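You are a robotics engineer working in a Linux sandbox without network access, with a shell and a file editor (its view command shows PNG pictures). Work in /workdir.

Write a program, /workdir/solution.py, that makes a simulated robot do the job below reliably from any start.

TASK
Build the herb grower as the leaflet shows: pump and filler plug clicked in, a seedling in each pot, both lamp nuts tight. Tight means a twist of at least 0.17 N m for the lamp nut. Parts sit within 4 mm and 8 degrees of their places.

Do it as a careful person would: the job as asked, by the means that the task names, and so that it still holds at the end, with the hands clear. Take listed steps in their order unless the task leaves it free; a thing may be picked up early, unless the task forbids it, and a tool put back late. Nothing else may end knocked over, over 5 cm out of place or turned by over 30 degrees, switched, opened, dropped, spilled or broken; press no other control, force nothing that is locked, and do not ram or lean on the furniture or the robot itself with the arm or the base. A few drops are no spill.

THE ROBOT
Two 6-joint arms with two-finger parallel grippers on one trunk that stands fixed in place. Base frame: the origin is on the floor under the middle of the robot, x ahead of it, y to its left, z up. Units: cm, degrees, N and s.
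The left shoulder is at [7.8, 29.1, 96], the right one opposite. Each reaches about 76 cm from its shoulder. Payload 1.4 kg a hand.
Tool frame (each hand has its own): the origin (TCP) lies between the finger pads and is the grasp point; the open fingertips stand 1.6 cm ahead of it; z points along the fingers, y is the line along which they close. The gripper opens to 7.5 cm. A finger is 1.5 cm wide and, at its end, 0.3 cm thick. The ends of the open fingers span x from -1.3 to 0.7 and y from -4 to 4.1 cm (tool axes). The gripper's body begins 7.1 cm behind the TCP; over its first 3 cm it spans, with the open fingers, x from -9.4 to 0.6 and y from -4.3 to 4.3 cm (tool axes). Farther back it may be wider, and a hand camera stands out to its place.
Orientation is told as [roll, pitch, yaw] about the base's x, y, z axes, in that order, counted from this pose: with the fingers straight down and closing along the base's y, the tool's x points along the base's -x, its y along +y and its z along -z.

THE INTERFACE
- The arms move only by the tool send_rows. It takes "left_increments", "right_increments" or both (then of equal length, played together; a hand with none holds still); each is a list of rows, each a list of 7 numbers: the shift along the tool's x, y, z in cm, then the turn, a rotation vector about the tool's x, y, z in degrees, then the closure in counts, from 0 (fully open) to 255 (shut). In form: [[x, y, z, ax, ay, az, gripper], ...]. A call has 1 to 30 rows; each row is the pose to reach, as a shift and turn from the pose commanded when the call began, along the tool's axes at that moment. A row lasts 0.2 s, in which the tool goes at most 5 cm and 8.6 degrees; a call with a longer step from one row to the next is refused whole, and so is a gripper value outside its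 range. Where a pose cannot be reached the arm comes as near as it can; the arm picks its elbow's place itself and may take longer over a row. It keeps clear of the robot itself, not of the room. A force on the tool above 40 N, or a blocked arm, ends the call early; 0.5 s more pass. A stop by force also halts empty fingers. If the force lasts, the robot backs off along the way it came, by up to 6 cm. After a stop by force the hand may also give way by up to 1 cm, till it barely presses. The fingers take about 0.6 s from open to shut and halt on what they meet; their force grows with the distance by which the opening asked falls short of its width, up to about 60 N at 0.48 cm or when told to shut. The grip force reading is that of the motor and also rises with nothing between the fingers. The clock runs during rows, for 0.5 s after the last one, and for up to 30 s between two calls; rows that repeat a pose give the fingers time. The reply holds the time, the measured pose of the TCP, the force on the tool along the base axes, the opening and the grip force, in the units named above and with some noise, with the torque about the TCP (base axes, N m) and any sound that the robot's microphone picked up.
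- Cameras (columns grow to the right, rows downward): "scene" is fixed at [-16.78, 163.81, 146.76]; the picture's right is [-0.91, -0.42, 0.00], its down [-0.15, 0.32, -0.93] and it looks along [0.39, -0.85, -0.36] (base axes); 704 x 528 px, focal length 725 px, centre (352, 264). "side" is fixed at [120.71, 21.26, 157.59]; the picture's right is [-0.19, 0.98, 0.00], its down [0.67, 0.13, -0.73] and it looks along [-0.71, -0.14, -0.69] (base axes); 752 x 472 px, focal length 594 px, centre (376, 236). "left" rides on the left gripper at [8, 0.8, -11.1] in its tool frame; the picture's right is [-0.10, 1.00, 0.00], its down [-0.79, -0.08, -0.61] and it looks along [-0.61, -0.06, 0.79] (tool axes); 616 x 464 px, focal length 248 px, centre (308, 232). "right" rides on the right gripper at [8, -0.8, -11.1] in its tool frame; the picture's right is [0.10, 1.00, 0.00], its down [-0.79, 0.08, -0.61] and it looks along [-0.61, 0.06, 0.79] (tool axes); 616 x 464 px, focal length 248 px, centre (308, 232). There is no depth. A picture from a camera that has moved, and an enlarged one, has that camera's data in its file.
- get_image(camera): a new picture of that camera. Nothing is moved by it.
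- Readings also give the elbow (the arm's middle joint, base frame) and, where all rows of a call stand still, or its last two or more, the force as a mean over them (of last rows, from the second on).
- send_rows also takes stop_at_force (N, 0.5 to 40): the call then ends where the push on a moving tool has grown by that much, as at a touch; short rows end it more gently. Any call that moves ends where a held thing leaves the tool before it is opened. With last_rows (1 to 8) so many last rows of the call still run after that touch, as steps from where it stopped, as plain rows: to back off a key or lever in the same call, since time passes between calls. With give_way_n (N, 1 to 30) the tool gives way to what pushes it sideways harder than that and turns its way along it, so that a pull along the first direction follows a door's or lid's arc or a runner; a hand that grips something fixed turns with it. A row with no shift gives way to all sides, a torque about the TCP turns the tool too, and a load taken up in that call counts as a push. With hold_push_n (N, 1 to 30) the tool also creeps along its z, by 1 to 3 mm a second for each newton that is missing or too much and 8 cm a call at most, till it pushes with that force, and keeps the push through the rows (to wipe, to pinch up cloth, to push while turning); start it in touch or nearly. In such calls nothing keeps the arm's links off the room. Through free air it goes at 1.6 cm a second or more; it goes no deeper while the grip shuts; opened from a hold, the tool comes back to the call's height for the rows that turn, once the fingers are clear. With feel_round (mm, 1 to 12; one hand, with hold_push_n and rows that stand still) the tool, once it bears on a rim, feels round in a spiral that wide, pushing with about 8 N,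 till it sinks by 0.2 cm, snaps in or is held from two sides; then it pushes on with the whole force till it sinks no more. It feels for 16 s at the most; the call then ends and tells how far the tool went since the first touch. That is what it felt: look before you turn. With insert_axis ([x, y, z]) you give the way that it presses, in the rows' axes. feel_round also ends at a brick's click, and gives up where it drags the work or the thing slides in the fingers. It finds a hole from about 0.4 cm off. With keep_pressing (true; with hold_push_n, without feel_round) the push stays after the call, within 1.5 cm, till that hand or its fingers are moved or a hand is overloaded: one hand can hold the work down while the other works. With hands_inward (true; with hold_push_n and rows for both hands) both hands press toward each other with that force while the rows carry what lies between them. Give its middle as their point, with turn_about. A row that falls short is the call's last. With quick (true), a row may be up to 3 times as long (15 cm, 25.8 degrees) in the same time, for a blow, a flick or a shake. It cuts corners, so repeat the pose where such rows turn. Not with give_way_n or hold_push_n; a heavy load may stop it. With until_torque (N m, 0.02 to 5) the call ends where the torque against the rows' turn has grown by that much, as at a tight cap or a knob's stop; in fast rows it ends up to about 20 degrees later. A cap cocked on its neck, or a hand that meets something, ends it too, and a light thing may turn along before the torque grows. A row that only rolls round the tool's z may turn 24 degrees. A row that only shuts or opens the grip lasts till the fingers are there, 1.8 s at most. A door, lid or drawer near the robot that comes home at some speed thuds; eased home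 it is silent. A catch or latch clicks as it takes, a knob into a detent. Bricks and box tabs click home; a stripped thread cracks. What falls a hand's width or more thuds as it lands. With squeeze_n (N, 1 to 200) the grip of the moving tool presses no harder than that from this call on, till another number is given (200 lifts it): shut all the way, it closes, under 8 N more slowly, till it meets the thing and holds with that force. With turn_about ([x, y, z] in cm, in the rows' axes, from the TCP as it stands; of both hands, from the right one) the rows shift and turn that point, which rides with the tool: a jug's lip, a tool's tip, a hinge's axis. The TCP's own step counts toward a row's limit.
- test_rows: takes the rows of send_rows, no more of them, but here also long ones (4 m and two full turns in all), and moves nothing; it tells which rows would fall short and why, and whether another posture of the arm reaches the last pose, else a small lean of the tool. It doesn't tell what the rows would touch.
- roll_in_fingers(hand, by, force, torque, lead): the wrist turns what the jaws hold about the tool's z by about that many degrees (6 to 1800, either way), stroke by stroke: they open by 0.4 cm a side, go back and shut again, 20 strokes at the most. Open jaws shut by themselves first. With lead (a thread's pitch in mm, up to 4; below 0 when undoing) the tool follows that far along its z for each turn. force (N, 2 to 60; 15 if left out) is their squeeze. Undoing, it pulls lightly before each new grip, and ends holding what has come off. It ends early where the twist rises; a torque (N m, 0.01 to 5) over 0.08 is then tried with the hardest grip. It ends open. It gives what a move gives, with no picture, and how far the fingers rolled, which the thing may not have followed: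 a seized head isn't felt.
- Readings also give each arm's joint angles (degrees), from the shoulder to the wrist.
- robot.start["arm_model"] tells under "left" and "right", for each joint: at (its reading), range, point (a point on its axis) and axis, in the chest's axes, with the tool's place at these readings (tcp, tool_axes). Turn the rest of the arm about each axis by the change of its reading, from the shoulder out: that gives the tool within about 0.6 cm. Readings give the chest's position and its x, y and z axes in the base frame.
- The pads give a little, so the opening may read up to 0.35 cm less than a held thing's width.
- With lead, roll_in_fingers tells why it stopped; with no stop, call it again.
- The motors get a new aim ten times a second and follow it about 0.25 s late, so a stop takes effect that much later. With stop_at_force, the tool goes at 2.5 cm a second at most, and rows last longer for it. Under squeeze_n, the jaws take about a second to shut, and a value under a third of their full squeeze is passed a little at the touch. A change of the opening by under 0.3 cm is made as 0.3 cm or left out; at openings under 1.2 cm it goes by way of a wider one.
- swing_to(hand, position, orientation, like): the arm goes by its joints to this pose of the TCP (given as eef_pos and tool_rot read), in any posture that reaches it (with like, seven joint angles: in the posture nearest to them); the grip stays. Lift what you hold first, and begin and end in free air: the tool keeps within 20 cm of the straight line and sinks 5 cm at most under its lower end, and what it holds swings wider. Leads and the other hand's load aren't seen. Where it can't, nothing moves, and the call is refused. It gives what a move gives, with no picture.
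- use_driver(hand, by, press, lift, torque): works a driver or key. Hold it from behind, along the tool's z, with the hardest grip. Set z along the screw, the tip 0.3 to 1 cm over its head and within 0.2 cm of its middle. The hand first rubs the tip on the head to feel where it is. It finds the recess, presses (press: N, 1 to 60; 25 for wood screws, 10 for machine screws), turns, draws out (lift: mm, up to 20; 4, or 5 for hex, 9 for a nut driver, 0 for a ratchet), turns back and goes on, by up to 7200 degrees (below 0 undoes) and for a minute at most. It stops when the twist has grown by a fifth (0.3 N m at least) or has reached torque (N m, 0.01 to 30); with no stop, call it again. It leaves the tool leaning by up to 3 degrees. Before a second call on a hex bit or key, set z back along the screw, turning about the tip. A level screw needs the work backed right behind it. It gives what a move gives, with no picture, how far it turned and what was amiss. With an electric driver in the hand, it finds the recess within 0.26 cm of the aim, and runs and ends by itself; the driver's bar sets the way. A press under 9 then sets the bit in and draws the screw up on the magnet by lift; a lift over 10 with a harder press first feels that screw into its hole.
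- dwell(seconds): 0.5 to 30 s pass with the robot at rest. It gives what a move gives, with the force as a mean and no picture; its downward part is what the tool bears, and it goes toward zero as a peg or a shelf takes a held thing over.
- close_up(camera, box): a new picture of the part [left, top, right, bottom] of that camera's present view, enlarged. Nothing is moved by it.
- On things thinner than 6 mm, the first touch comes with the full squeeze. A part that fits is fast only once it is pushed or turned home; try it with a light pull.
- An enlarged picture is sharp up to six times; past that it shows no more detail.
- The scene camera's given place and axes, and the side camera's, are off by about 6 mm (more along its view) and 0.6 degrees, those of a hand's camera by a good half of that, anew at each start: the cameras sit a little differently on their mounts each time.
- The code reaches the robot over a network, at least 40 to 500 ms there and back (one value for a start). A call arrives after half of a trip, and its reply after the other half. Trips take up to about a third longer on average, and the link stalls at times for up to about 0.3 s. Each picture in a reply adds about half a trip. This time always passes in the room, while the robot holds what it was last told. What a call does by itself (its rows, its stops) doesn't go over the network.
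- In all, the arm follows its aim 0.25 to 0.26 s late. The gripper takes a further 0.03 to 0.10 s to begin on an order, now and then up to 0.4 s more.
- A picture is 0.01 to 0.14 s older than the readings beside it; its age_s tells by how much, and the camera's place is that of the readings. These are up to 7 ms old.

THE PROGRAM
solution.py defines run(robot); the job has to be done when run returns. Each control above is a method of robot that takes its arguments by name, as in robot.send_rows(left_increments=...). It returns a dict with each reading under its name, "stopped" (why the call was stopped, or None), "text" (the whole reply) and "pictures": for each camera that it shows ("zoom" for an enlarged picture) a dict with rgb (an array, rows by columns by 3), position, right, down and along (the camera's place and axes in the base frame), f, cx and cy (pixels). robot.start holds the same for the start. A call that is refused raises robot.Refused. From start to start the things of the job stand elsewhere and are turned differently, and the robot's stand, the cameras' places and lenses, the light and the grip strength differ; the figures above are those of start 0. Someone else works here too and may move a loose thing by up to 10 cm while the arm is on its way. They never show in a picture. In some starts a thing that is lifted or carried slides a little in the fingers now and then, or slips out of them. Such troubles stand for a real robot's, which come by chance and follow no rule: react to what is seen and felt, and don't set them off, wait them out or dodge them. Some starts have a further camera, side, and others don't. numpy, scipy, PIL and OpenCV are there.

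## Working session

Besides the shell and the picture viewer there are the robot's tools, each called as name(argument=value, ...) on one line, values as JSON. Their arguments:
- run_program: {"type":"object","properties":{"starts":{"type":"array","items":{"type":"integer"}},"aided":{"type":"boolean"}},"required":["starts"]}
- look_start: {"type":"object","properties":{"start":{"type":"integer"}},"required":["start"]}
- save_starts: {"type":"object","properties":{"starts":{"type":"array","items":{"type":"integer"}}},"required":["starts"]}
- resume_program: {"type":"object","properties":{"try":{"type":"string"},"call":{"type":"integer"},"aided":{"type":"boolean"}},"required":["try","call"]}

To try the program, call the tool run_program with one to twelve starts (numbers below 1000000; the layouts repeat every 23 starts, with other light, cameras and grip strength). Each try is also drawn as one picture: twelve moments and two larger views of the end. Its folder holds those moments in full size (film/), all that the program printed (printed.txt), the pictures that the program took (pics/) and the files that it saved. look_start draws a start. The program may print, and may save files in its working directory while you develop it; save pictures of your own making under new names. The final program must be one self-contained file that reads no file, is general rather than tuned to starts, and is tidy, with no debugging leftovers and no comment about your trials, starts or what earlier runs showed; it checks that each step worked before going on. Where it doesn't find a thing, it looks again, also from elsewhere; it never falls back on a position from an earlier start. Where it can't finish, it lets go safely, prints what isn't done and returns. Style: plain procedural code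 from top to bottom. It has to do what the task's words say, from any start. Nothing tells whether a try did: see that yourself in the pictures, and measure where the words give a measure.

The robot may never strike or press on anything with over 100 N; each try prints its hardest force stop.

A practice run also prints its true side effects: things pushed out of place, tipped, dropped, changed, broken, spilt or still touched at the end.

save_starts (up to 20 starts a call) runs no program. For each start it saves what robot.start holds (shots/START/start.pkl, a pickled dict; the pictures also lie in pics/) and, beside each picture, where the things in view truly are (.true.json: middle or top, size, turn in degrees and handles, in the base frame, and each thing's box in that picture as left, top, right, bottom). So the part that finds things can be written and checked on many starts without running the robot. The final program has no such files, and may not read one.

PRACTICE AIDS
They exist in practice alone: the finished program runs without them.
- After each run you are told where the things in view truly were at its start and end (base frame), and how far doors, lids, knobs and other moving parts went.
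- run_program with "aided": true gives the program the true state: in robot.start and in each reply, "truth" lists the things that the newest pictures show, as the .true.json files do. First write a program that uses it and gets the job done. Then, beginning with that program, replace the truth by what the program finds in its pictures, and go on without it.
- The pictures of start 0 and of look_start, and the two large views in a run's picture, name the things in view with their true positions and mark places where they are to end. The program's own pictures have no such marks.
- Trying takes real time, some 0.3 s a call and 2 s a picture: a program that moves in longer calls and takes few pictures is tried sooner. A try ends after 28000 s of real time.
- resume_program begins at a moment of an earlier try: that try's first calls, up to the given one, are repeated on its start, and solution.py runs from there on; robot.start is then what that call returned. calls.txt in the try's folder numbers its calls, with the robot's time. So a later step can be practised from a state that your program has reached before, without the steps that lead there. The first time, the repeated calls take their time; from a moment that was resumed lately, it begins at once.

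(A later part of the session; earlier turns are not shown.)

View /workdir/runs/068_start189/film.png

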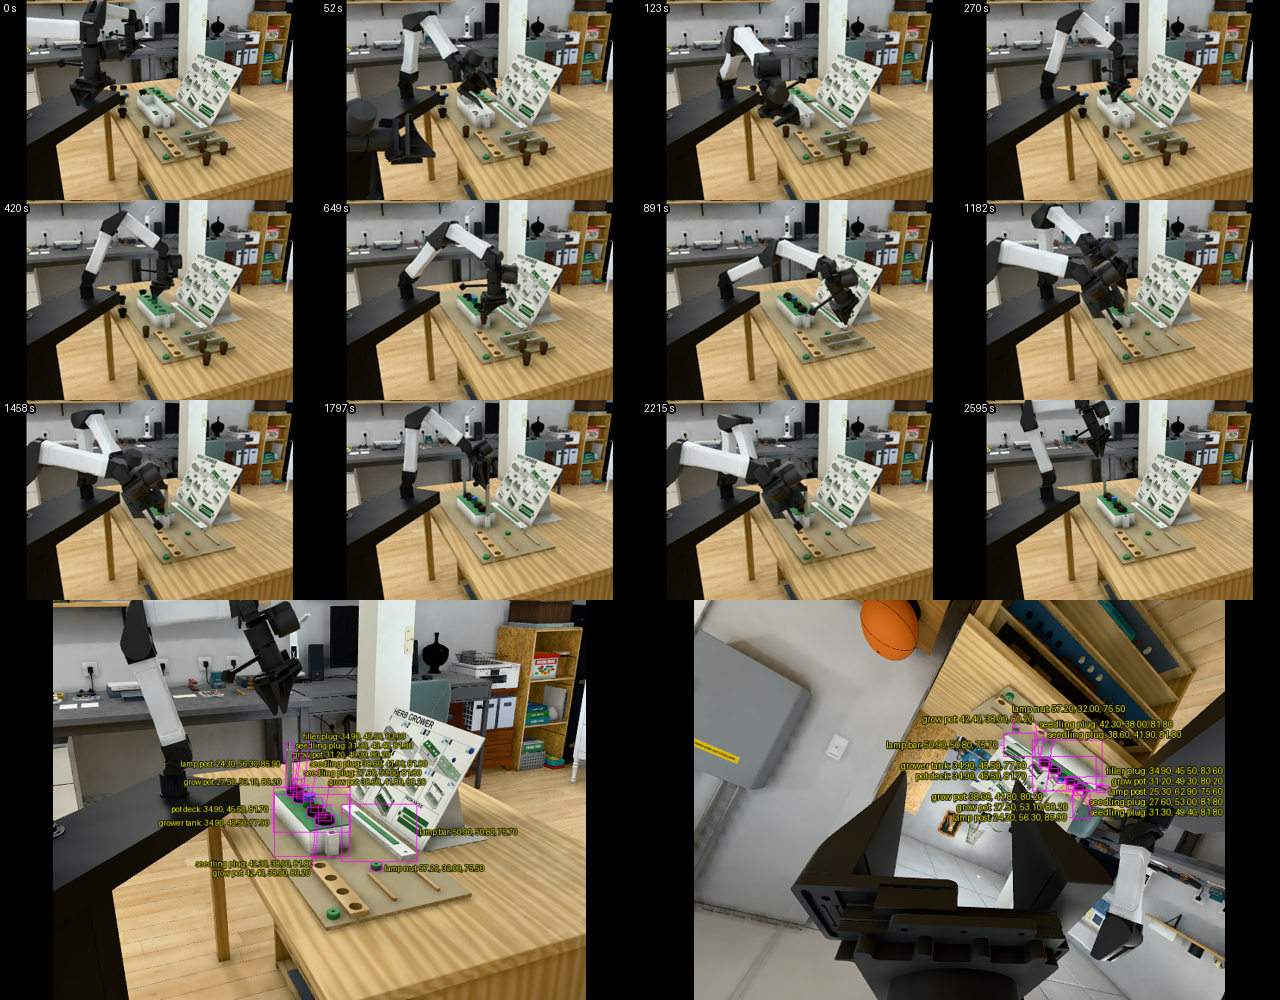

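```bash
cd /workdir && ls runs | tail -15 && sed -n 440,560p runs/068_start189/log.txt | cut -c1-220
```

```text
068_start187
068_start188
068_start189
068_start190
068_start191
068_start192
068_start193
068_start194
mock0
mock4
mock5
x050_start23
x050_start24
x050_start26
x050_start41
[452 967s] kept STEP
[454 967s]   refit tank n331 m0.88 w0.86 err [-0.09 -0.17  0.05] tilt 0.2/0 |
[454 967s] WATCH tank 331 0.88 0.86 | deck 302 0.99 0.96 | plug 41 0.93 0.85 | pot 65 0.97 0.93 | pot 39 0.95 0.86 | pot 45 0.98 0.87 | pot 45 0.98 0.88 | pump 0 0.00 0.00 | seedling 20 0.90 0.80 | seedling 18 0.95 0.82 
[454 967s] site [56.92 31.95 75.52] 21.05 21.05
[454 967s] site [55.37 10.44 75.52] 22.12 22.12
   plan post 44.6 92 
      l 0 [60.82 19.78 76.41] tilt 89 th 135 c5.2 [-12.  70.  48.  34.  37.  48.] 
      l 47 [ 6.31 70.07 75.61] tilt 90 th 135 c4.0 [  92.   47.   94.   48.  -44. -102.] 
      l 47 [ 6.31 70.07 75.61] tilt 90 th 55 c2.7 [ 54.  65.  67.  66.  30. -56.] 
      l 1 [45.74 34.76 77.4 ] tilt 0 th 55 c8.6 [ 24.  12. 118.  22. -50. -55.]
[454 967s] take post left 44.55 [66.85 25.87 76.41] tilt 89 tool [ 0.5   0.5  -0.71] rest [ 6.31 70.07 75.61]
[457 998s]   refit post n246 m0.74 w0.60 err [0.09 0.25 0.01] tilt 89.5/90 |
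[458 1001s]    home [ 0.05  0.1  -0.21  0.05  0.21  0.  ] [-1.   0.6  0.3]
[459 1002s]    home [ 0.22  0.11 -0.07 -0.08 -0.   -0.1 ] [-0.2  0.1  0.7]
[460 1003s]    home [-0.09  0.01  0.05 -0.02  0.21 -0.07] [-2.   0.4  0. ]
[461 1004s]    fingers 1.32 49.1 [-3.85  0.32 -0.06]
[462 1005s]    fingers 1.32 49.5 [-2.24  0.31  0.48]
[462 1005s] upward 23.51
[466 1017s]   refit post n91 m0.71 w0.49 err [ 0.21 -0.21 -0.03] tilt 91.0/91 |
[466 1017s]   slip? held 0.71
[467 1020s]    home [ 0.04  0.04 -0.05  0.03 -0.69 -0.04] [-0.1  1.2 -0.7]
[469 1023s]    fingers 2.83 0.0 [ 0.4  -1.47  0.34]
[471 1025s]   refit post n245 m0.68 w0.15 err [ 0.45 -0.42  0.01] tilt 90.1/90 |
[471 1025s] TROUBLE the post isn't where it was
Trouble: the post isn't where it was
[471 1025s] kept STEP
[473 1025s]   refit tank n517 m0.82 w0.81 err [ 0.06 -0.33  0.09] tilt 0.2/0 |
[473 1025s] WATCH tank 517 0.82 0.81 | deck 377 0.97 0.91 | plug 65 0.91 0.87 | pot 75 0.93 0.84 | pot 51 0.96 0.94 | pot 56 0.98 0.95 | pot 55 0.95 0.89 | pump 0 0.00 0.00 | seedling 20 0.86 0.75 | seedling 28 0.79 0.92
      [14.5  69.09 75.71] 4 post 89 g18.1 s0.74 m0.78| post 90 g17.2 s0.71 m0.71| post 90 g15.6 s0.63 m0.56|
[481 1043s] looked 4 missing [] post err [-0.1  -0.2   0.01] tilt 90.0/90
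[481 1043s] site [56.92 31.95 75.52] 21.05 21.05
[481 1043s] site [55.37 10.44 75.52] 22.12 22.12
[481 1043s] take post left 23.3 [14.5  69.1  75.61] tilt 89 tool [-0.57  0.07 -0.82] rest False
[484 1067s]   refit post n207 m0.92 w0.76 err [ 0.06 -0.27  0.01] tilt 89.8/90 |
[485 1069s]    home [ 0.05 -0.19 -0.2   0.11 -0.08  0.07] [-1.7 -1.8  1.4]
[486 1070s]    home [-0.03 -0.25 -0.29 -0.21  0.19  0.1 ] [ 0.  -0.5  0.6]
[487 1071s]    home [-0.06 -0.03 -0.11 -0.09  0.09  0.2 ] [-0.3 -0.7  0.4]
[488 1073s]    fingers 0.24 0.0 [-0.69 -0.43 -0.11]
[489 1074s]    fingers 0.24 0.1 [0.16 0.21 0.22]
[490 1075s]    fingers 2.83 0.0 [ 0.73  0.87 -0.13]
[490 1075s] TROUBLE the fingers missed the post
Trouble: the fingers missed the post
[490 1075s] kept STEP
[493 1077s]   refit tank n456 m0.73 w0.51 err [ 0.02 -0.17 -0.01] tilt 0.2/0 |
[493 1077s] WATCH tank 456 0.73 0.51 | deck 402 0.96 0.97 | plug 41 0.93 0.85 | pot 98 0.85 0.80 | pot 38 0.95 0.85 | pot 45 0.98 0.87 | pot 45 0.96 0.85 | pump 0 0.00 0.00 | seedling 21 0.91 0.80 | seedling 18 0.95 0.82
      [ 8.04 64.46 76.13] 4 post 91 g18.7 s0.84 m0.71| post 89 g17.5 s0.79 m0.67| post 89 g17.3 s0.81 m0.61|
      [21.39 31.18 76.22] 2 post 91 g5.9 s0.29 m0.28| post 91 g5.9 s0.29 m0.20| post 90 g5.0 s0.26 m0.28|
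      [17.03 36.08 76.55] 2 post 91 g0.9 s0.07 m0.16| post 89 g0.9 s0.06 m0.18| post 88 g0.7 s0.04 m0.15|
      [ 8.02 64.47 76.17] 4 post 90 g18.7 s0.84 m0.72| post 89 g17.5 s0.79 m0.68| post 88 g17.2 s0.81 m0.63|
[501 1091s] looked 4 missing [] post err [-2.3   0.09  0.01] tilt 90.0/90
[501 1091s] site [56.92 31.95 75.52] 21.05 21.05
[501 1091s] site [55.37 10.44 75.52] 22.12 22.12
[501 1091s] take post left 23.25 [ 8.   64.49 75.61] tilt 90 tool [ 0.64 -0.08 -0.77] rest False
[504 1120s]   refit post n212 m0.85 w0.61 err [-2.23  0.13  0.01] tilt 89.9/90 |
[505 1123s]    home [-0.07 -0.03 -0.35 -0.18 -0.45  0.11] [ 0.8 -1.  -0.1]
[506 1124s]    home [-0.01  0.05 -0.02  0.11 -0.12  0.05] [ 1.6 -1.1  0.4]
[507 1125s]    home [ 0.03  0.03 -0.04  0.14 -0.11  0.03] [-0.2 -0.8  1.6]
[508 1126s]    fingers 1.32 54.3 [ 0.94 -1.2   0.5 ]
[509 1128s]    fingers 1.32 54.1 [ 0.65 -1.28  0.2 ]
[509 1128s] upward 8.77
[510 1130s] kept holding post
[514 1141s]   refit post n270 m0.84 w0.73 err [-0.05  0.03  2.23] tilt 0.2/179 | tank n199 m0.87 w0.86 err [-0.05 -0.08  0.02] tilt 0.2/0 |
[514 1141s]   slip? held 0.84
[518 1147s]   refit post n299 m0.85 w0.74 err [-0.01 -0.05  2.25] tilt 0.7/179 | tank n263 m0.80 w0.82 err [ 0.01 -0.01 -0.02] tilt 0.2/0 |
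[518 1147s]   slip? held 0.85
[520 1154s]  peck [-0. -0.] touch [ 0.17 -0.03  0.09] landed [0.48 0.03 0.07] [-2.   0.8  5.5]
[522 1159s]  peck [0.03 0.1 ] touch [-0.04  0.1   0.14] landed [0.38 0.27 0.05] [-2.5 -1.8  5.5]
[524 1164s]  peck [ 0.06 -0.08] touch [-0.02 -0.16  0.01] landed [-0.11 -0.06 -0.9 ] [ 1.3  0.7 -0.5]
[526 1168s]  pressed 7 [-0.36 -0.22 -1.99 -1.89  1.68  0.16] [-4.3 -2.3  9.8] True
[526 1168s] crosswise [-0.71  0.7   0.  ]
[530 1177s]   refit post n339 m0.86 w0.74 err [ 0.12 -0.03  2.35] tilt 3.2/177 | tank n233 m0.91 w0.95 err [ 0.01 -0.12 -0.09] tilt 0.2/0 |
[530 1177s]   slip? held 0.86
[533 1182s]   refit post n338 m0.87 w0.61 err [ 0.05 -0.07  2.26] tilt 0.8/179 | tank n199 m0.89 w0.95 err [-0.01 -0.05 -0.11] tilt 0.2/0 |
[533 1182s]   slip? held 0.87
[535 1189s]  peck [0. 0.] touch [ 0.01 -0.06  0.16] landed [-0.1   0.05 -0.81] [ 1.  -0.6  2.4]
[538 1199s]  pressed 7 [-0.41 -0.26 -2.06 -2.15  1.67  0.07] [-4.5 -1.7  9.4] True
[538 1199s] crosswise [-0.71  0.7   0.  ]
[542 1208s]   refit post n339 m0.46 w0.28 err [0.51 0.37 2.37] tilt 5.1/176 | tank n211 m0.82 w0.84 err [ 0.06 -0.07 -0.11] tilt 0.2/0 |
[542 1208s]   slip? held 0.46
[542 1208s]   SLIPPED 0.84 (2.0535230787264296, 9.261970099598333)
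[542 1208s]   refit post n335 m0.85 w0.32 err [0.1  0.   1.74] tilt 3.7/176 | tank n204 m0.88 w0.84 err [ 0.08 -0.1  -0.11] tilt 0.2/0 |
[545 1214s]   refit post n334 m0.83 w0.40 err [0.04 0.06 1.64] tilt 0.6/180 | tank n195 m0.91 w0.89 err [ 0.04 -0.02 -0.12] tilt 0.2/0 |
[545 1214s]   slip? held 0.83
[547 1223s]  peck [-0. -0.] touch [-0.29  0.01 -0.18] landed [-0.15  0.02 -0.88] [ 2.7 -0.1  1.1]
[550 1234s]  pressed 7 [-0.31 -0.23 -1.58 -1.83  1.58 -0.23] [-1.8 -1.8  8. ] True
[550 1234s] crosswise [-0.71  0.7   0.  ]
[554 1242s]   refit post n327 m0.85 w0.43 err [ 0.16 -0.    1.81] tilt 2.8/177 | tank n207 m0.90 w0.91 err [ 0.03 -0.03 -0.11] tilt 0.2/0 |
[554 1242s]   slip? held 0.85
[557 1248s]   refit post n339 m0.70 w0.29 err [0.09 0.08 1.82] tilt 0.5/179 | tank n163 m0.88 w0.89 err [ 0.04 -0.01 -0.11] tilt 0.2/0 |
[557 1248s]   slip? held 0.70
[557 1248s]   SLIPPED 0.83 (0.9187729881197134, 3.554020760786181)
[557 1248s]   refit post n328 m0.82 w0.41 err [0.09 0.08 1.48] tilt 0.7/179 | tank n183 m0.90 w0.91 err [ 0.05 -0.02 -0.11] tilt 0.2/0 |
[560 1254s]   refit post n333 m0.82 w0.54 err [0.07 0.07 1.43] tilt 0.2/180 | tank n178 m0.87 w0.87 err [-0.02  0.11 -0.13] tilt 0.1/0 |
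[560 1254s]   slip? held 0.82
[562 1263s]  peck [0. 0.] touch [-0.01 -0.05 -0.16] landed [ 0.13 -0.01 -0.6 ] [0.7 0.1 1.9]
[565 1272s]  pressed 7 [-0.4  -0.45 -2.28 -2.25  2.8  -0.93] [-3.8 -1.   6.4] True
[565 1272s] crosswise [-0.71  0.7   0.  ]
[569 1281s]   refit post n317 m0.55 w0.39 err [0.26 0.23 1.58] tilt 1.5/177 | tank n176 m0.86 w0.88 err [ 0.04  0.03 -0.12] tilt 0.1/0 |
[569 1281s]   slip? held 0.55
[569 1281s]   SLIPPED 0.84 (1.2551689100100933, 4.699145279083051)
[569 1281s]   refit post n321 m0.85 w0.41 err [0.05 0.04 1.22] tilt 3.5/177 | tank n177 m0.87 w0.89 err [ 0.05  0.02 -0.12] tilt 0.1/0 |
[572 1287s]   refit post n328 m0.82 w0.46 err [-0.02  0.06  1.17] tilt 0.7/179 | tank n189 m0.88 w0.89 err [ 0.01 -0.   -0.1 ] tilt 0.1/0 |
[572 1287s]   slip? held 0.82
[574 1296s]  peck [-0. -0.] touch [-0.35 -0.1  -0.31] landed [-0.49 -0.01 -0.88] [ 0.2 -0.3  3.4]
[577 1306s]  pressed 7 [-0.26 -0.13 -1.06 -1.03  1.41 -0.34] [-3.6 -0.5  5.7] True
[577 1306s] TROUBLE the post doesn't go into its seat
Trouble: the post doesn't go into its seat
[577 1306s] kept STEP
[580 1310s]   refit tank n220 m0.84 w0.82 err [ 0.16  0.06 -0.07] tilt 0.1/0 |
[580 1310s] WATCH tank 220 0.84 0.82 | deck 267 0.99 0.91 | plug 36 0.92 0.83 | pot 39 0.93 0.83 | pot 39 0.95 0.85 | pot 45 0.98 0.87 | pot 46 0.96 0.85 | pump 0 0.00 0.00 | seedling 22 0.91 0.84 | seedling 18 0.95 0.82
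[580 1310s] kept holding post
[581 1313s] resync (0.7263379641748405, 1.227597018950473)
[584 1314s]   refit post n268 m0.78 w0.41 err [0.15 0.22 1.05] tilt 1.5/178 | tank n230 m0.84 w0.82 err [ 0.09  0.07 -0.04] tilt 0.1/0 |
[584 1314s]   slip? held 0.78
[588 1322s]   refit post n291 m0.75 w0.46 err [0.18 0.09 1.09] tilt 0.8/179 | tank n238 m0.75 w0.73 err [ 0.08  0.04 -0.02] tilt 0.2/0 |
[588 1322s]   slip? held 0.75
[590 1330s]  peck [-0. -0.] touch [-0.07  0.06  0.07] landed [-0.45  0.01 -1.05] [-0.5 -0.4 -1.4]
[592 1334s]  pressed 7 [-0.19  0.07 -0.9  -0.3   1.07 -0.41] [-1.8  1.6  2.4] True
[592 1334s] crosswise [-0.71  0.7   0.  ]
[596 1343s]   refit post n327 m0.80 w0.39 err [0.05 0.06 1.3 ] tilt 0.9/179 | tank n222 m0.78 w0.67 err [ 0.1  -0.2  -0.05] tilt 0.1/0 |
[596 1343s]   slip? held 0.80
```

```bash
cd /workdir && cat src/seat.py
```

```text
# ---------------------------------------------------------------- putting parts on their seats

def dip(hand, poses):
    """Rise to the first of some poses and come down through the rest, each joint from the same side every time."""
    path = path_through(hand, [led(hand, T) for T in poses])
    wound = path[0] + np.where(path[0] > path[-1] - 0.02, STICKING, -STICKING)
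    follow(hand, [wound] * 3 + path)
    return miss_of(hand, poses[-1])


def find_mouth(hand, key, host, mouth, turned):
    """Tap a point of the load round the mouth of its seat, a point of the host, and yield each time it drops in.

    `turned` gives the load's rotation for each height of that point over the mouth. Where a part drops in by little,
    the height of the rim is first felt beside the mouth. Then, or if the load is hardly seen or the first taps fail,
    the other hand's camera comes to look crosswise."""
    arm, body = ARMS[hand], ARMS[hand]["load"]
    shallow = body["kind"] in ("pump", "plug", "nut")

    def poses(heights, aside):
        return [pose(apply(host["T"], mouth) + aside + h * UP, turned(h)) @ pose(-key) @ inv(arm["grasp"]) for h in heights]

    def tap(aside):
        """Touch down beside the mouth's middle and bear on it. Gives the height reached."""
        dip(hand, poses([1.2, 0.8, 0.5, 0.3, 0.15, 0], aside))
        astray = apply(body["T"], key) - apply(host["T"], mouth) - aside
        path = path_through(hand, [led(hand, T) for T in poses([-0.15, -0.3] if shallow else [-0.2, -0.4, -0.65], aside)])
        follow(hand, path + [path[-1] + bearing(hand, path[-1], apply(body["T"], key), -force * UP) for force in (1, 2)])
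        say(' peck', aside[:2], 'touch', astray + aside, 'landed', apply(body["T"], key) - apply(host["T"], mouth), arm["force"])  # DEV
        arm["lead"][:2] -= 0.7 * astray[:2]
        return apply(body["T"], key)[2] - apply(host["T"], mouth)[2]

    def look_crosswise():
        side = np.sign(across @ (ARM_BASE[other_of(hand)] - arm["T"][:3, 3]))
        say('crosswise', across)  # DEV
        return any(aim(other_of(hand), apply(host["T"], mouth), distance, side * across + 0.6 * UP) for distance in (27, 40, 55))
    glide(hand, *poses([1.6], 0))
    across = unit(arm["T"][:3, 1] * [1, 1, 0])
    along, crosswise = np.cross(UP, across), False
    for first in range(0, 20, 4):
        for _ in range(3):
            if shallow or first or body["seen"] < 30:
                crosswise = crosswise or look_crosswise()
            before = arm["grasp"]
            arm["lead"] += np.clip(dip(hand, poses([1.6, 1.2, 0.9, 0.7, 0.55, 0.4], 0)), -1, 1) * [1, 1, 0, 1, 1, 1]
            measure(hand, np.vstack([apply(host["T"], mouth), apply(body["T"], key) if key.any() else arm["T"][:3, 3]]), host)
            steady = max(np.divide(gap(before @ pose(key), arm["grasp"] @ pose(key)), (0.3, 2.5))) < 1
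            if steady and (crosswise or body["seen"] >= 30):
                break
        dropped = max(tap(0.5 * across), -0.22) - 0.18 if shallow else -0.55
        spiral = [math.sqrt(count) * (count > first) * (0.13 * math.cos(2.4 * count) * along + 0.07 * math.sin(2.4 * count) * across)
                  for count in range(first, first + 4)]
        if any(tap(aside) < dropped for aside in spiral):
            park(other_of(hand))
            crosswise = False
            yield
    raise Trouble("the %s doesn't go into its seat" % body["kind"])


def lowered(hand, seat):
    """The tool's pose with its load let straight down to the height of a seat."""
    return shifted(ARMS[hand]["T"], (seat[2, 3] - ARMS[hand]["load"]["T"][2, 3]) * UP)


def entries(hand, host, seat):
    """Yield the tool's pose with its load right down, each time the load's foot has been got into its seat."""
    mouth = seat[:3, 3] + DEPTHS[ARMS[hand]["load"]["kind"]] * UP
    for _ in find_mouth(hand, np.zeros(3), host, mouth, lambda h: (host["T"] @ seat)[:3, :3]):
        yield lowered(hand, host["T"] @ seat)


def insert(hand, host, seat):
    """Put a load into a close seat and push it down."""
    body, seat = ARMS[hand]["load"], offer(hand, seat, host)
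    for T in entries(hand, host, seat):
        ARMS[hand]["lead"] /= 2
        glide(hand, T, 0.4)
        press(hand, T, body["T"][:3, 3], 7)
        if miss_of(hand, T)[2] > -0.3:
            break
    let_go(hand, rise_of(body["kind"], True), True)
    return seat


def clicks(hand, T, point):
    """Press ever harder on a point from a tool pose, and tell whether a click has been heard."""
    for force in (12, 22, 32):
        with contextlib.suppress(Trouble):
            press(hand, T, point, force)
        if JOB["clicked"]:
            return True
    return False


def snap_in(hand, host, seat):
    """Put the pump or the plug into its seat and press till it clicks: as it is held, or else with the fingertips on its top."""
    arm, body = ARMS[hand], ARMS[hand]["load"]
    kind, seat, JOB["clicked"] = body["kind"], offer(hand, seat, host), False
    for T in itertools.islice(entries(hand, host, seat), 2):
        if clicks(hand, T, body["T"][:3, 3]):
            break
    let_go(hand, rise_of(kind, True), True)
    if not JOB["clicked"]:
        set_fingers(hand, 1.3)
        top, tips = apply(host["T"] @ seat, TOPS[kind] * UP), apply(arm["T"], TIP + PAD * UP)
        T = shifted(arm["T"], top - [*tips[:2, :2].mean(0), tips[:, 2].min()])
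        home_in(hand, shifted(T, 0.9 * UP), 0.12)
        glide(hand, T, 0.3)
        clicks(hand, T, top)
        lift(hand, 4)
    if not JOB["clicked"]:
        body["square"] = False
        raise Trouble("the %s doesn't click in" % kind)
    body["fast"] = True
    return seat


def drop_in(hand, host, seat):
    """Lower a tapering load most of the way into its seat, and let it settle there."""
    arm, kind = ARMS[hand], ARMS[hand]["load"]["kind"]
    above = offer(hand, shifted(seat, FALLS[kind] * UP), host)
    deeper = GRIPS[kind][0][1] - apply(inv(arm["grasp"]), TIP + PAD * UP)[:, 2].min()
    T = shifted(host["T"] @ above @ inv(arm["grasp"]), np.clip(deeper, -0.4, 1.0) * UP)
    home_in(hand, shifted(T, (DEPTHS[kind] - FALLS[kind] + 0.4) * UP), 0.15)
    miss = glide(hand, T, 0.5)
    say('down', miss, ARMS[hand]["force"])  # DEV
    if miss[2] < -1.2:
        raise Trouble("the %s has met the rim of its seat" % kind)
    if miss[2] < -0.5:
        glide(hand, shifted(T, 0.5 * miss[:3]))
    set_fingers(hand, opening_for(kind, True))
    if arm["width"] < opening_for(kind, True) - 0.3:
        shut_on(hand, kind)
        lift(hand, 0.8)
    let_go(hand, 4, True)
    return shifted(above, -FALLS[kind] * UP)


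def leaning(tank, seat):
    """The pose in which the bar is let go: a little above its seat and leant toward the robot, which eases the reach."""
    return seat @ pose(0.4 * UP, turn([8 * np.sign(tank["T"][:2, 1] @ tank["T"][:2, 3]), 0, 0]))


def hang_bar(hand, tank, seat):
    """Thread the bar onto the stud next to the hand, with its other end raised, and then onto the other stud."""
    arm, tip = ARMS[hand], 17.15 * UP
    held = offer(hand, leaning(tank, seat), tank)
    keys = sorted(np.outer(SOCKETS, [1, 0, 0]), key=lambda key: np.linalg.norm(apply(arm["grasp"], key)))
    posts = [min(of_kind("post"), key=lambda post: math.dist(middle_of(post), apply(tank["T"] @ held, key))) for key in keys]

    def pitched(rise):
        return (tank["T"] @ held)[:3, :3] @ turn([0, -np.degrees(rise / (2 * keys[1][0])), 0])
    next(find_mouth(hand, keys[0], posts[0], tip, lambda h: pitched(2.2)))
    keep('first stud')  # DEV
    for _ in itertools.islice(find_mouth(hand, keys[1], posts[1], tip, lambda h: pitched(h + 1.2)), 3):
        measure(hand, corners_of(arm["load"]), tank)
        say('threaded', apply(arm["load"]["T"], keys)[:, 2] - apply(posts[1]["T"], tip)[2])  # DEV
        if apply(arm["load"]["T"], keys)[:, 2].max() < apply(posts[1]["T"], tip)[2] - 0.7:
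            break
    else:
        raise Trouble("the bar isn't on both studs")
    for _ in range(2):
        glide(hand, lowered(hand, tank["T"] @ held), 0.4)
    let_go(hand, 4, True)
    return seat @ pose(R=turn([0, 0, 180 * (held[0, 0] < 0)]))


def check_seat(body, host, seat):
    """See that a part sits on its seat, or has clicked into it, and count it in with the grower. Else it counts as loose or lost."""
    body.pop("seat", None)
    body["T"] = host["T"] @ seat
    middle, views = middle_of(body), []
    for toward in (None, [-0.5, 0.4, 1], [-0.5, -0.4, 1]):
        hand = nearer_hand(middle)
        if toward is None:
            views += look(HANDS, corners_of(body), 2.5)
        else:
            park(other_of(hand))
            views += look([hand], corners_of(body), 2.5) if aim(hand, middle + 2 * UP, 25, toward) else []
        track_grower(views)
        body["T"] = host["T"] @ seat
        refit(views, [alone(body, 0.2, 0.2, 0.15, 3, 3, 2), whole_grower()])
        off = inv(host["T"] @ seat) @ body["T"]
        shift = apply(off, body["shape"]["middle"]) - body["shape"]["middle"]
        say('seat', body["kind"], shift, turn_of(off))  # DEV
        upright = angle(off[:3, 2], UP) < 2.5 + 14 / body["shape"]["radius"]
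        if "fast" in body or (body["match"] > 0.45 and np.hypot(*shift[:2]) < 0.45 and shift[2] < 0.22 and upright):
            body["T"] = host["T"] @ seat @ pose(shift * [0.7, 0.7, 0] * ("fast" not in body), turn(turn_of(off) * UP))
            body["seat"] = inv(of_kind("tank")[0]["T"]) @ body["T"]
            return body
    lose(body)
    if views:
        admit(identify(views, [dict(body, T=host["T"] @ seat)], ALL_NUDGES), views, 0.55)
    say('unseated', missing([body["kind"]]), truly(JOB["scene"][-1]))  # DEV
    raise Trouble("the %s doesn't sit on its seat" % body["kind"])


# ---------------------------------------------------------------- screwing the nuts on

PITCH, THREAD = 0.1, 0.6  # a nut's way in a turn, and from the start of the thread down to the bar
SNUG, TIGHT = 0.17, 0.4  # twists as they are read, with the joints' friction in them


def arc_of(hand, centre, grasp):
    """The widest turn, clockwise from a first heading to a last, that a hand can make about a nut on its stud."""
    headings = np.arange(0, 360, 5)
    tools = np.array([pose(centre, turn(heading * UP)) for heading in headings]) @ inv(grasp)
    world = world_for(hand, *of_kind("nut", "post"))
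    free = [np.all(leeway(q) > [8, 8, 14, 12, 12, 12]) and reach(hand, shifted(T, 0.8 * UP)) is not None
            and room_at(hand, q, 3.8, world) > 0.3 for T, q in zip(tools, joints_for(hand, tools))]
    runs = [list(run) for fits, run in itertools.groupby(range(2 * len(free)), lambda i: free[i % len(free)]) if fits]
    widest = max(runs + [[0]], key=len)
    return 5 * widest[-1], 5 * widest[0]


def swing(hand, centre, grasp, first, last, push=0.0, step=17.0):
    """A path that turns a hand about a nut's axis while it bears down on it."""
    headings = np.linspace(first, last, math.ceil(abs(last - first) / step) + 1)
    return [q + bearing(hand, q, centre, -push * UP)
            for q in path_through(hand, [pose(centre, turn(heading * UP)) @ inv(grasp) for heading in headings])]


def stroke(hand, width, path, squeeze=200):
    """Open or shut the fingers, then follow a path briskly."""
    ARMS[hand]["counts"] = counts_for(width)
    send({hand: [ARMS[hand]["command"]] + commands_for(hand, path)}, quick=True, squeeze_n=squeeze)


def start_nut(hand, post, seat):
    """Set a nut on its stud, from a heading at which the two cameras see it crosswise, and give it the first turn."""
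    arm, nut = ARMS[hand], ARMS[hand]["load"]
    offer(hand, seat, post)
    mouth = seat[:3, 3] + DEPTHS["nut"] * UP
    first, last = arc_of(hand, apply(post["T"], mouth + 1.2 * UP), arm["grasp"])
    if first - last < 50:
        raise Trouble("the nut can't be turned as it is held")
    watched = unit((middle_of(post) - chain(other_of(hand), parked(other_of(hand)))[0][:3, 3]) * [1, 1, 0])
    first = max(range(first, last + 49, -5), key=lambda heading: min(abs(turn(heading * UP) @ arm["grasp"][1, :3] @ watched), 0.7))
    go(hand, *path_through(hand, [pose(apply(post["T"], mouth + 1.6 * UP), turn(first * UP)) @ inv(arm["grasp"])]))
    next(find_mouth(hand, np.zeros(3), post, mouth, lambda h: turn(first * UP)))
    centre = nut["T"][:3, 3].copy()
    press(hand, arm["T"], centre, 6)
    follow(hand, swing(hand, centre, arm["grasp"], first, last, 3, 8))
    say('started', first - last, nut["T"][:3, 3] - centre, arm["force"], arm["moment"])  # DEV
    follow(hand, swing(hand, centre, arm["grasp"], last, last))
    let_go(hand, 2, True)
    return shifted(seat, THREAD * UP)


def tighten(hand, centre, grasp, first):
    """Turn a nut on by small steps with the hardest grip. Tells its twist if it got tight, else 0, and the heading reached."""
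    shut_on(hand, "nut")
    twists = [0]
    for heading in np.arange(first, first - 50, -2.5):
        follow(hand, swing(hand, centre, grasp, heading, heading))
        twists.append(ARMS[hand]["moment"][2])
        say('  twist', first - heading, ARMS[hand]["moment"], ARMS[hand]["force"], miss_of(hand, pose(centre, turn(heading * UP)) @ inv(grasp)))  # DEV
        latest, mean = min(twists[-2:]), np.mean(twists[-7:])
        if latest > TIGHT or mean > 0.85 * TIGHT:
            return max(latest, mean), heading
        if max(twists[-2:]) < SNUG and heading < first - 20:
            break
    return 0, heading


def screw_down(nut, post, seat):
    """Run a started nut down with a grip so light that it slips when the nut is snug, then tighten it."""
    centre = middle_of(nut) - 0.42 * UP
    options = [(hand, inv(hold)) for hand in HANDS for hold, cost in zip(*grasps_of("nut"))
               if not cost and 0.4 < hold[0, 2] < 0.8 and hold[2, 2] < 0]
    hand, grasp = max(options, key=lambda option: np.subtract(*arc_of(option[0], centre, option[1])))
    arm, (first, last) = ARMS[hand], arc_of(hand, centre, grasp)
    say('arc', hand, first, last, inv(grasp)[:3, 2])  # DEV
    heading, turned = (first + last) / 2, 0

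    def height():
        return nut["T"][2, 3] - (post["T"] @ seat)[2, 3]

    def swing_back(start):
        """Open the fingers and take them back to a heading, raised so that they can't catch on the bar's edge."""
        stroke(hand, 3.8, swing(hand, centre + 0.6 * UP, grasp, heading, start) + swing(hand, centre, grasp, start, start))
    park(other_of(hand))
    hover(hand, pose(centre, turn(heading * UP)) @ inv(grasp), 2.5, 3.8)
    for count in itertools.count():
        if count % 5 == 0:
            views = look(HANDS, corners_of(nut), 4)
            track_grower(views)
            refit(views, [alone(nut, 0.15, 0.15, 0.1, 0.5, 0.5, 0.5)])
            centre[:2] = middle_of(nut)[:2]
            say('nut height', (inv(post["T"] @ seat) @ nut["T"])[:3, 3], 'centre', centre)  # DEV
            if turned > 1400 and height() > THREAD - 0.1:
                del nut["seat"]
                nut["square"] = False
                raise Trouble("the nut hasn't caught its thread")
            glide(hand, pose(centre + 0.6 * UP, turn(heading * UP)) @ inv(grasp))
        swing_back(first)
        turning = swing(hand, centre, grasp, first, last, 3 if height() > THREAD - 0.12 else 1)
        stroke(hand, WIDTHS["nut"] - 1, turning + swing(hand, centre, grasp, last, last), 9)
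        heading, turned = last, turned + first - last
        say('turned', turned, miss_of(hand, pose(centre, turn(last * UP)) @ inv(grasp)), arm["force"], arm["moment"], arm["width"])  # DEV
        if not grips(hand, "nut") or turned > 1.6 * 360 * THREAD / PITCH:
            set_fingers(hand, 3.8)
            lift(hand, 2.5)
            check_seat(nut, *of_kind("tank"), nut["seat"])
            raise Trouble("the nut doesn't run down its stud")
        sunk = min(PITCH * (first - last) / 360, centre[2] - (post["T"] @ seat)[2, 3] - 0.18)
        centre[2] -= sunk
        nut.update(T=shifted(nut["T"], -sunk * UP), seat=shifted(nut["seat"], -sunk * UP))
        if arm["moment"][2] > SNUG or sunk < 0.9 * PITCH * (first - last) / 360:
            start = min(first, (first + last) / 2 + 15)
            swing_back(start)
            nut["twist"], heading = tighten(hand, centre, grasp, start)
            if nut["twist"]:
                break
        if count % 5 == 4:
            set_fingers(hand, 3.8)
    set_fingers(hand, 3.8)
    lift(hand, 2.5)
    if height() > 0.35:
        raise Trouble("the nut has jammed above the bar")
    nut["fast"] = True
```

```bash
cd /workdir && ls runs/068_start189 | tr '\n' ' ' | cut -c1-3000; echo; cat src/find.py
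```

```text
calls.pkl calls.txt f0079.jpg f0082.jpg f0092.jpg f0094.jpg f0099.jpg f0102.jpg f0110.jpg f0115.jpg f0118.jpg f0129.jpg f0134.jpg f0145.jpg f0147.jpg f0150.jpg f0161.jpg f0165.jpg f0173.jpg f0175.jpg f0178.jpg f0188.jpg f0193.jpg f0204.jpg f0206.jpg f0209.jpg f0219.jpg f0227.jpg f0229.jpg f0232.jpg f0242.jpg f0249.jpg f0251.jpg f0254.jpg f0263.jpg f0271.jpg f0273.jpg f0276.jpg f0284.jpg f0291.jpg f0293.jpg f0296.jpg f0305.jpg f0314.jpg f0316.jpg f0319.jpg f0328.jpg f0335.jpg f0337.jpg f0340.jpg f0351.jpg f0358.jpg f0360.jpg f0363.jpg f0376.jpg f0386.jpg f0388.jpg f0391.jpg f0400.jpg f0402.jpg f0404.jpg f0410.jpg f0413.jpg f0422.jpg f0427.jpg f0430.jpg f0440.jpg f0444.jpg f0452.jpg f0454.jpg f0457.jpg f0466.jpg f0471.jpg f0473.jpg f0484.jpg f0493.jpg f0504.jpg f0514.jpg f0518.jpg f0530.jpg f0533.jpg f0542.jpg f0545.jpg f0554.jpg f0557.jpg f0560.jpg f0569.jpg f0572.jpg f0580.jpg f0584.jpg f0588.jpg f0596.jpg f0599.jpg f0608.jpg f0611.jpg f0620.jpg f0623.jpg f0632.jpg f0635.jpg f0643.jpg f0646.jpg f0652.jpg f0655.jpg f0665.jpg f0669.jpg f0679.jpg f0682.jpg f0693.jpg f0696.jpg f0705.jpg f0708.jpg f0719.jpg f0730.jpg f0736.jpg f0738.jpg f0744.jpg f0748.jpg f0758.jpg f0762.jpg f0774.jpg f0783.jpg f0786.jpg f0799.jpg f0802.jpg f0811.jpg f0814.jpg f0822.jpg f0825.jpg f0829.jpg f0837.jpg f0840.jpg f0851.jpg f0862.jpg f0871.jpg f0874.jpg f0885.jpg f0888.jpg f0895.jpg f0899.jpg f0910.jpg f0914.jpg f0926.jpg f0937.jpg f0946.jpg f0949.jpg f0960.jpg f0971.jpg f0974.jpg f0976.jpg f0978.jpg f0984.jpg f0988.jpg f0998.jpg f1002.jpg f1014.jpg f1024.jpg f1027.jpg f1036.jpg f1039.jpg f1050.jpg f1061.jpg f1068.jpg f1073.jpg film film.png log.txt pics printed.txt solution.py state_1058.pkl state_1061.pkl state_125.pkl state_145.pkl state_158.pkl state_173.pkl state_185.pkl state_204.pkl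 state_216.pkl state_227.pkl state_238.pkl state_249.pkl state_260.pkl state_271.pkl state_281.pkl state_291.pkl state_302.pkl state_314.pkl state_325.pkl state_335.pkl state_348.pkl state_358.pkl state_373.pkl state_386.pkl state_398.pkl state_400.pkl state_436.pkl state_452.pkl state_471.pkl state_490.pkl state_510.pkl state_577.pkl state_580.pkl state_640.pkl state_661.pkl state_727.pkl state_730.pkl state_732.pkl state_754.pkl state_77.pkl state_819.pkl state_822.pkl state_882.pkl state_906.pkl state_968.pkl state_971.pkl state_994.pkl 



# ---------------------------------------------------------------- finding the parts

LOOK_ALIKES = (("tank",), ("deck",), ("bar",), ("plug",), ("nut",), ("pot", "pump"), ("seedling",), ("post",))
ALL_NUDGES = np.vstack([np.zeros(6), np.eye(6), -np.eye(6)])
LEVEL_NUDGES = ALL_NUDGES[~ALL_NUDGES[:, 2:5].any(1)]


def resting(kind, x, y, floor, tilt, yaw):
    """A part with its middle over a place, its axis tilted toward a direction and its lowest point on a floor."""
    form, R = SHAPES[kind], turn([0, 0, yaw]) @ turn([0, tilt, 0])
    middle = R @ form["middle"]
    return dict(kind=kind, shape=form, T=pose([x - middle[0], y - middle[1], floor - (form["points"] @ R[2]).min()], R))


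def colour_map(views, z, known):
    """For each cell of the map at a height, how far the views agree on each colour there, leaving out known solids."""
    total = np.zeros((*MAP_SIZE, OTHER + 1), np.float32)
    for view in views:
        shown = np.float32(~view["hidden"])
        for pixels, depth in (project(view, points) for points in known):
            if depth.max() > 1:
                cv2.fillConvexPoly(shown, cv2.convexHull(np.int32(np.round(pixels[depth > 1]))), 0)
        rgb, weight = from_above(view, view["smooth"], z), from_above(view, cv2.erode(shown, None), z) * sharpness(view, z)
        total[weight > 0.1] += colours_of(rgb[weight > 0.1] * view["gain"], True) * weight[weight > 0.1, None]
    return total / (total[..., OTHER:] + 0.2)


def likely_places(kind, colours):
    """Places and directions at which a colour map looks most like a part from above."""
    size = int(SHAPES[kind]["radius"] / CELL) + 8
    cells = (np.indices((2 * size + 1,) * 2).reshape(2, -1).T - size) * CELL
    rays = unit(np.c_[cells, np.full(len(cells), -500)])
    best, yaws = np.zeros(MAP_SIZE, np.float32), np.zeros(MAP_SIZE)
    for yaw in range(0, 180, 4) if size > 25 else (0,):
        seen = cast(500 * UP, rays, [resting(kind, 0, 0, 0, RESTS[kind][0], yaw)])[2].reshape(2 * size + 1, -1)
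        inside = seen != OTHER
        around = ndimage.binary_dilation(inside, iterations=7) & ~ndimage.binary_dilation(inside, iterations=2)
        score = sum(cv2.filter2D(colours[..., colour] ** 2, -1, (seen == colour) / inside.sum() - around / around.sum())
                    for colour in np.unique(seen[inside]))
        yaws[score > best] = yaw
        best = np.maximum(best, score)
    peaks = (best == ndimage.maximum_filter(best, 13)) & (best > 0.12) & JOB["on table"]
    return np.c_[MAP[peaks], yaws[peaks]][np.argsort(-best[peaks])]


def best_views(views, point, count=6):
    """The nearest views that show a point."""
    def shows(view):
        pixel, depth = project(view, point)
        return in_picture(view, pixel, depth, 10) and not view["hidden"][int(pixel[1]), int(pixel[0])]
    return sorted(filter(shows, views), key=lambda view: np.linalg.norm(view["eye"]["T"][:3, 3] - point) / view["f"])[:count]


def patches_of(views, point, radius, scene):
    """Bundles of sight lines round a point, with the colours seen and what the known things explain of them."""
    patches = []
    spacing = max(0.3, radius / 25)
    for view in views:
        origin = view["eye"]["T"][:3, 3]
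        across = np.linalg.svd([point - origin])[2][1:]
        grid = np.mgrid[-radius:radius:spacing, -radius:radius:spacing].reshape(2, -1).T
        points = point + grid[np.linalg.norm(grid, axis=1) < radius] @ across
        pixels, depth = project(view, points)
        u, v = np.clip(np.round(pixels), 0, view["size"] - 1).astype(int).T
        keep = in_picture(view, pixels, depth) & ~view["hidden"][v, u]
        rays, suits = unit(points[keep] - origin), colours_of(view["smooth"][v[keep], u[keep]] * view["gain"], True)
        suits[:, OTHER] = 0.5
        depth, _, colour = cast(origin, rays, scene)
        patches.append(dict(origin=origin, rays=rays, suits=suits, depth=depth, area=spacing ** 2 / len(views),
                            explained=suits[np.arange(len(rays)), colour]))
    return patches


def likeness(body, patches):
    """How much more of the patches a body would explain, and how much of them it would cover, in cm2."""
    gain, area = 0.0, 0.0
    for patch in patches:
        depth, _, colour = cast(patch["origin"], patch["rays"], [body])
        k = np.flatnonzero(depth < patch["depth"])
        gain += (patch["suits"][k, colour[k]] - patch["explained"][k]).sum() * patch["area"]
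        area += len(k) * patch["area"]
    return gain, area


def identify(views, guesses, nudges):
    """The part that best explains what the views show at one place, from guesses that are nudged about and fitted."""
    radius = max(guess["shape"]["radius"] for guess in guesses)
    patches = patches_of(views, np.mean([middle_of(guess) for guess in guesses], axis=0), radius + 2, JOB["scene"])
    tried = []
    for guess in sorted(guesses, key=lambda guess: -likeness(guess, patches)[0]):
        guess["stance"] = guess["kind"], round(angle(guess["T"][:3, 2], UP))
        if len(tried) < 5 and sum(other["stance"] == guess["stance"] for other in tried) < 3 and \
                all(other["kind"] != guess["kind"] or angle(other["T"][:3, 2], guess["T"][:3, 2]) > 40 for other in tried):
            for step in (1.0, 1.0, 0.7, 0.5, 0.3) * (len(nudges) // 6):
                nudged = [shifted(about(middle_of(guess), by[3:] * 40 / radius) @ guess["T"], by[:3]) for by in step * nudges]
                guess["T"] = max(nudged, key=lambda T: likeness(dict(guess, T=T), patches)[0])
            tried.append(fitted(guess, views, patches))
    best = max(tried, key=merit)
    if best["kind"] in ("pump", "post", "plug"):
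        tried.append(fitted(dict(best, T=best["T"] @ about(best["shape"]["middle"] - 0.25 * UP, [180, 0, 0])), views, patches))
    print('     ',middle_of(best),len(views),*['%s %d g%.1f s%.2f m%.2f|'%(g['kind'],angle(g['T'][:3,2],UP),g['gain'],g['gain']/(g['area']+.01),g['match']) for g in sorted(tried,key=merit)[::-1][:3]])  # DEV
    return max(tried, key=merit)


def fitted(guess, views, patches):
    tilting = 40 / max(guess["shape"]["radius"], 2)
    fit(views, [alone(guess, 1.5, 1.5, 0.7, tilting, tilting, 30)], JOB["scene"], (1.0, 0.7, 0.4, 0.25), True)
    guess["gain"], guess["area"] = likeness(guess, patches)
    return guess


def merit(guess):
    return guess["gain"] * (0.3 + guess["match"])


def tilted(form, middle, tilt, yaw):
    """The pose of a shape with its middle at a point and its axis tilted toward a direction."""
    return pose(middle, turn(yaw * UP) @ turn([0, tilt, 0])) @ pose(-form["middle"])


def unspun(body):
    """A round part's pose, turned about its axis till its y axis is level. A nut's ends are alike, so the upper one is its top."""
    axis = body["T"][:3, 2] * (-1 if body["kind"] == "nut" and body["T"][2, 2] < 0 else 1)
    return tilted(body["shape"], middle_of(body), angle(axis, UP), np.degrees(np.arctan2(axis[1], axis[0])))


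def is_round(body):
    return SYMMETRY.get(body["kind"], 180) < 90


def admit(body, views, least):
    """Add a part to the scene if it fits well enough, set squarely on its floor if it fits about as well that way."""
    if body["match"] > least and body["gain"] > 0.3 + 0.3 * body["area"]:
        if is_round(body):
            body["T"] = unspun(body)
        kind, T, middle = body["kind"], body["T"], middle_of(body)
        tilt = min((tilt for tilt in RESTS[kind] if tilt != 45), key=lambda tilt: abs(tilt - angle(T[:3, 2], UP)))
        yaw = np.degrees(np.arctan2(*T[1::-1, 2 if tilt % 180 else 0]))
        floors = (0, 0.9, 1.7) if room_of([body], world_of(of_kind("stick", "rack"), [])) < 1.5 else (0, 0.9)
        square = min((resting(kind, *middle[:2], JOB["table"] + floor, tilt, yaw) for floor in floors),
                     key=lambda one: math.dist(middle_of(one), middle))
        fit(views, [alone(square, 0.5, 0.5, 0.02, 0.02, 0.02, 10)], JOB["scene"], (0.5, 0.25), True)
        apart = max(math.dist(middle_of(square), middle), angle(square["T"][:3, 2], T[:3, 2]) / 20)
        body["square"] = apart < (1 if square["match"] > body["match"] - 0.08 else 0.35)
        JOB["scene"].append(dict(body, T=square["T"]) if body["square"] else body)


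def of_kind(*kinds):
    return [body for body in JOB["scene"] if body["kind"] in kinds]


def missing(kinds):
    return [kind for kind in kinds for _ in range(COUNTS[kind] - len(of_kind(kind)))]


def find_parts(views):
    """Add to the scene those missing parts that the views show lying free, the plainest first."""
    for kinds, least in itertools.product(LOOK_ALIKES, (0.72, 0.6, 0.45)):
        if not missing(kinds):
            continue
        z = JOB["table"] + HEIGHTS[kinds[0]]
        known = [apply(body["T"], body["shape"]["skin"]) for body in of_kind(*COUNTS, "board")]
        for x, y, yaw in likely_places(kinds[0], colour_map(views, z, known))[:len(missing(kinds)) + 3]:
            near = best_views(views, np.array([x, y, z]))
            guesses = [resting(kind, x, y, JOB["table"] + floor, tilt, yaw + spin) for kind in sorted(set(missing(kinds)))
                       for tilt in RESTS[kind] for floor in ((0.5, 1.6) if kind == "post" else (0.1, 0.9))
                       for spin in (range(0, 360, 180 if kind == "post" else 30) if tilt % 180 else (0,))]
            if guesses and len(near) > 1:
                admit(identify(near, guesses, LEVEL_NUDGES), near, least)


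def find_fallen(views, kind, place):
    """Add to the scene a part that lies anyhow near a place, on or in other things: there the views show its colour unexplained."""
    form = SHAPES[kind]
    points = np.mgrid[-20:20:0.8, -20:20:0.8, 0.6:23:0.8].reshape(3, -1).T + [*place[:2], JOB["table"]]
    room = clearances(points, JOB["scene"], 5)
    points = points[(room > 0.2) & (room < min(form["radius"] + 1, 5))]
    votes, voters = np.zeros(len(points)), np.full(len(points), 0.5)
    for view in views:
        origin, (pixels, depth) = view["eye"]["T"][:3, 3], project(view, points)
        u, v = np.clip(np.round(pixels), 0, view["size"] - 1).astype(int).T
        met, _, colour = cast(origin, unit(points - origin), JOB["scene"])
        suits = colours_of(view["smooth"][v, u] * view["gain"])
        shown = in_picture(view, pixels, depth) & ~view["hidden"][v, u] & (met > np.linalg.norm(points - origin, axis=1))
        votes += shown * suits[:, form["solids"][0]["colour"]] * (1 - 0.6 * suits[np.arange(len(points)), colour])
        voters += shown
    votes /= voters
    wanted = len(missing([kind]))
    for _ in range(3):
        if len(missing([kind])) < wanted or np.sum(votes > 0.5) < 3:
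            return
        cloud = points[votes > max(0.5, 0.75 * votes.max())]
        cloud = cloud[max(KDTree(cloud).query_ball_point(cloud, form["radius"]), key=len)]
        middle = cloud.mean(0)
        yaw = np.degrees(np.arctan2(*np.linalg.svd(cloud - middle, full_matrices=False)[2][0, 1::-1]))
        guesses = [dict(kind=kind, shape=form, T=tilted(form, middle, tilt, yaw + spin)) for tilt in (0, 40, 65, 90, 115, 140, 180)
                   for spin in (range(0, 360, 30) if tilt % 180 else (0,))]
        near = best_views(views, middle)
        if len(near) > 1:
            admit(identify(near, guesses, ALL_NUDGES), near, 0.5)
        votes[np.linalg.norm(points - middle, axis=1) < form["radius"] + 1] = 0


def forget(body):
    JOB["scene"] = [other for other in JOB["scene"] if other is not body]
```

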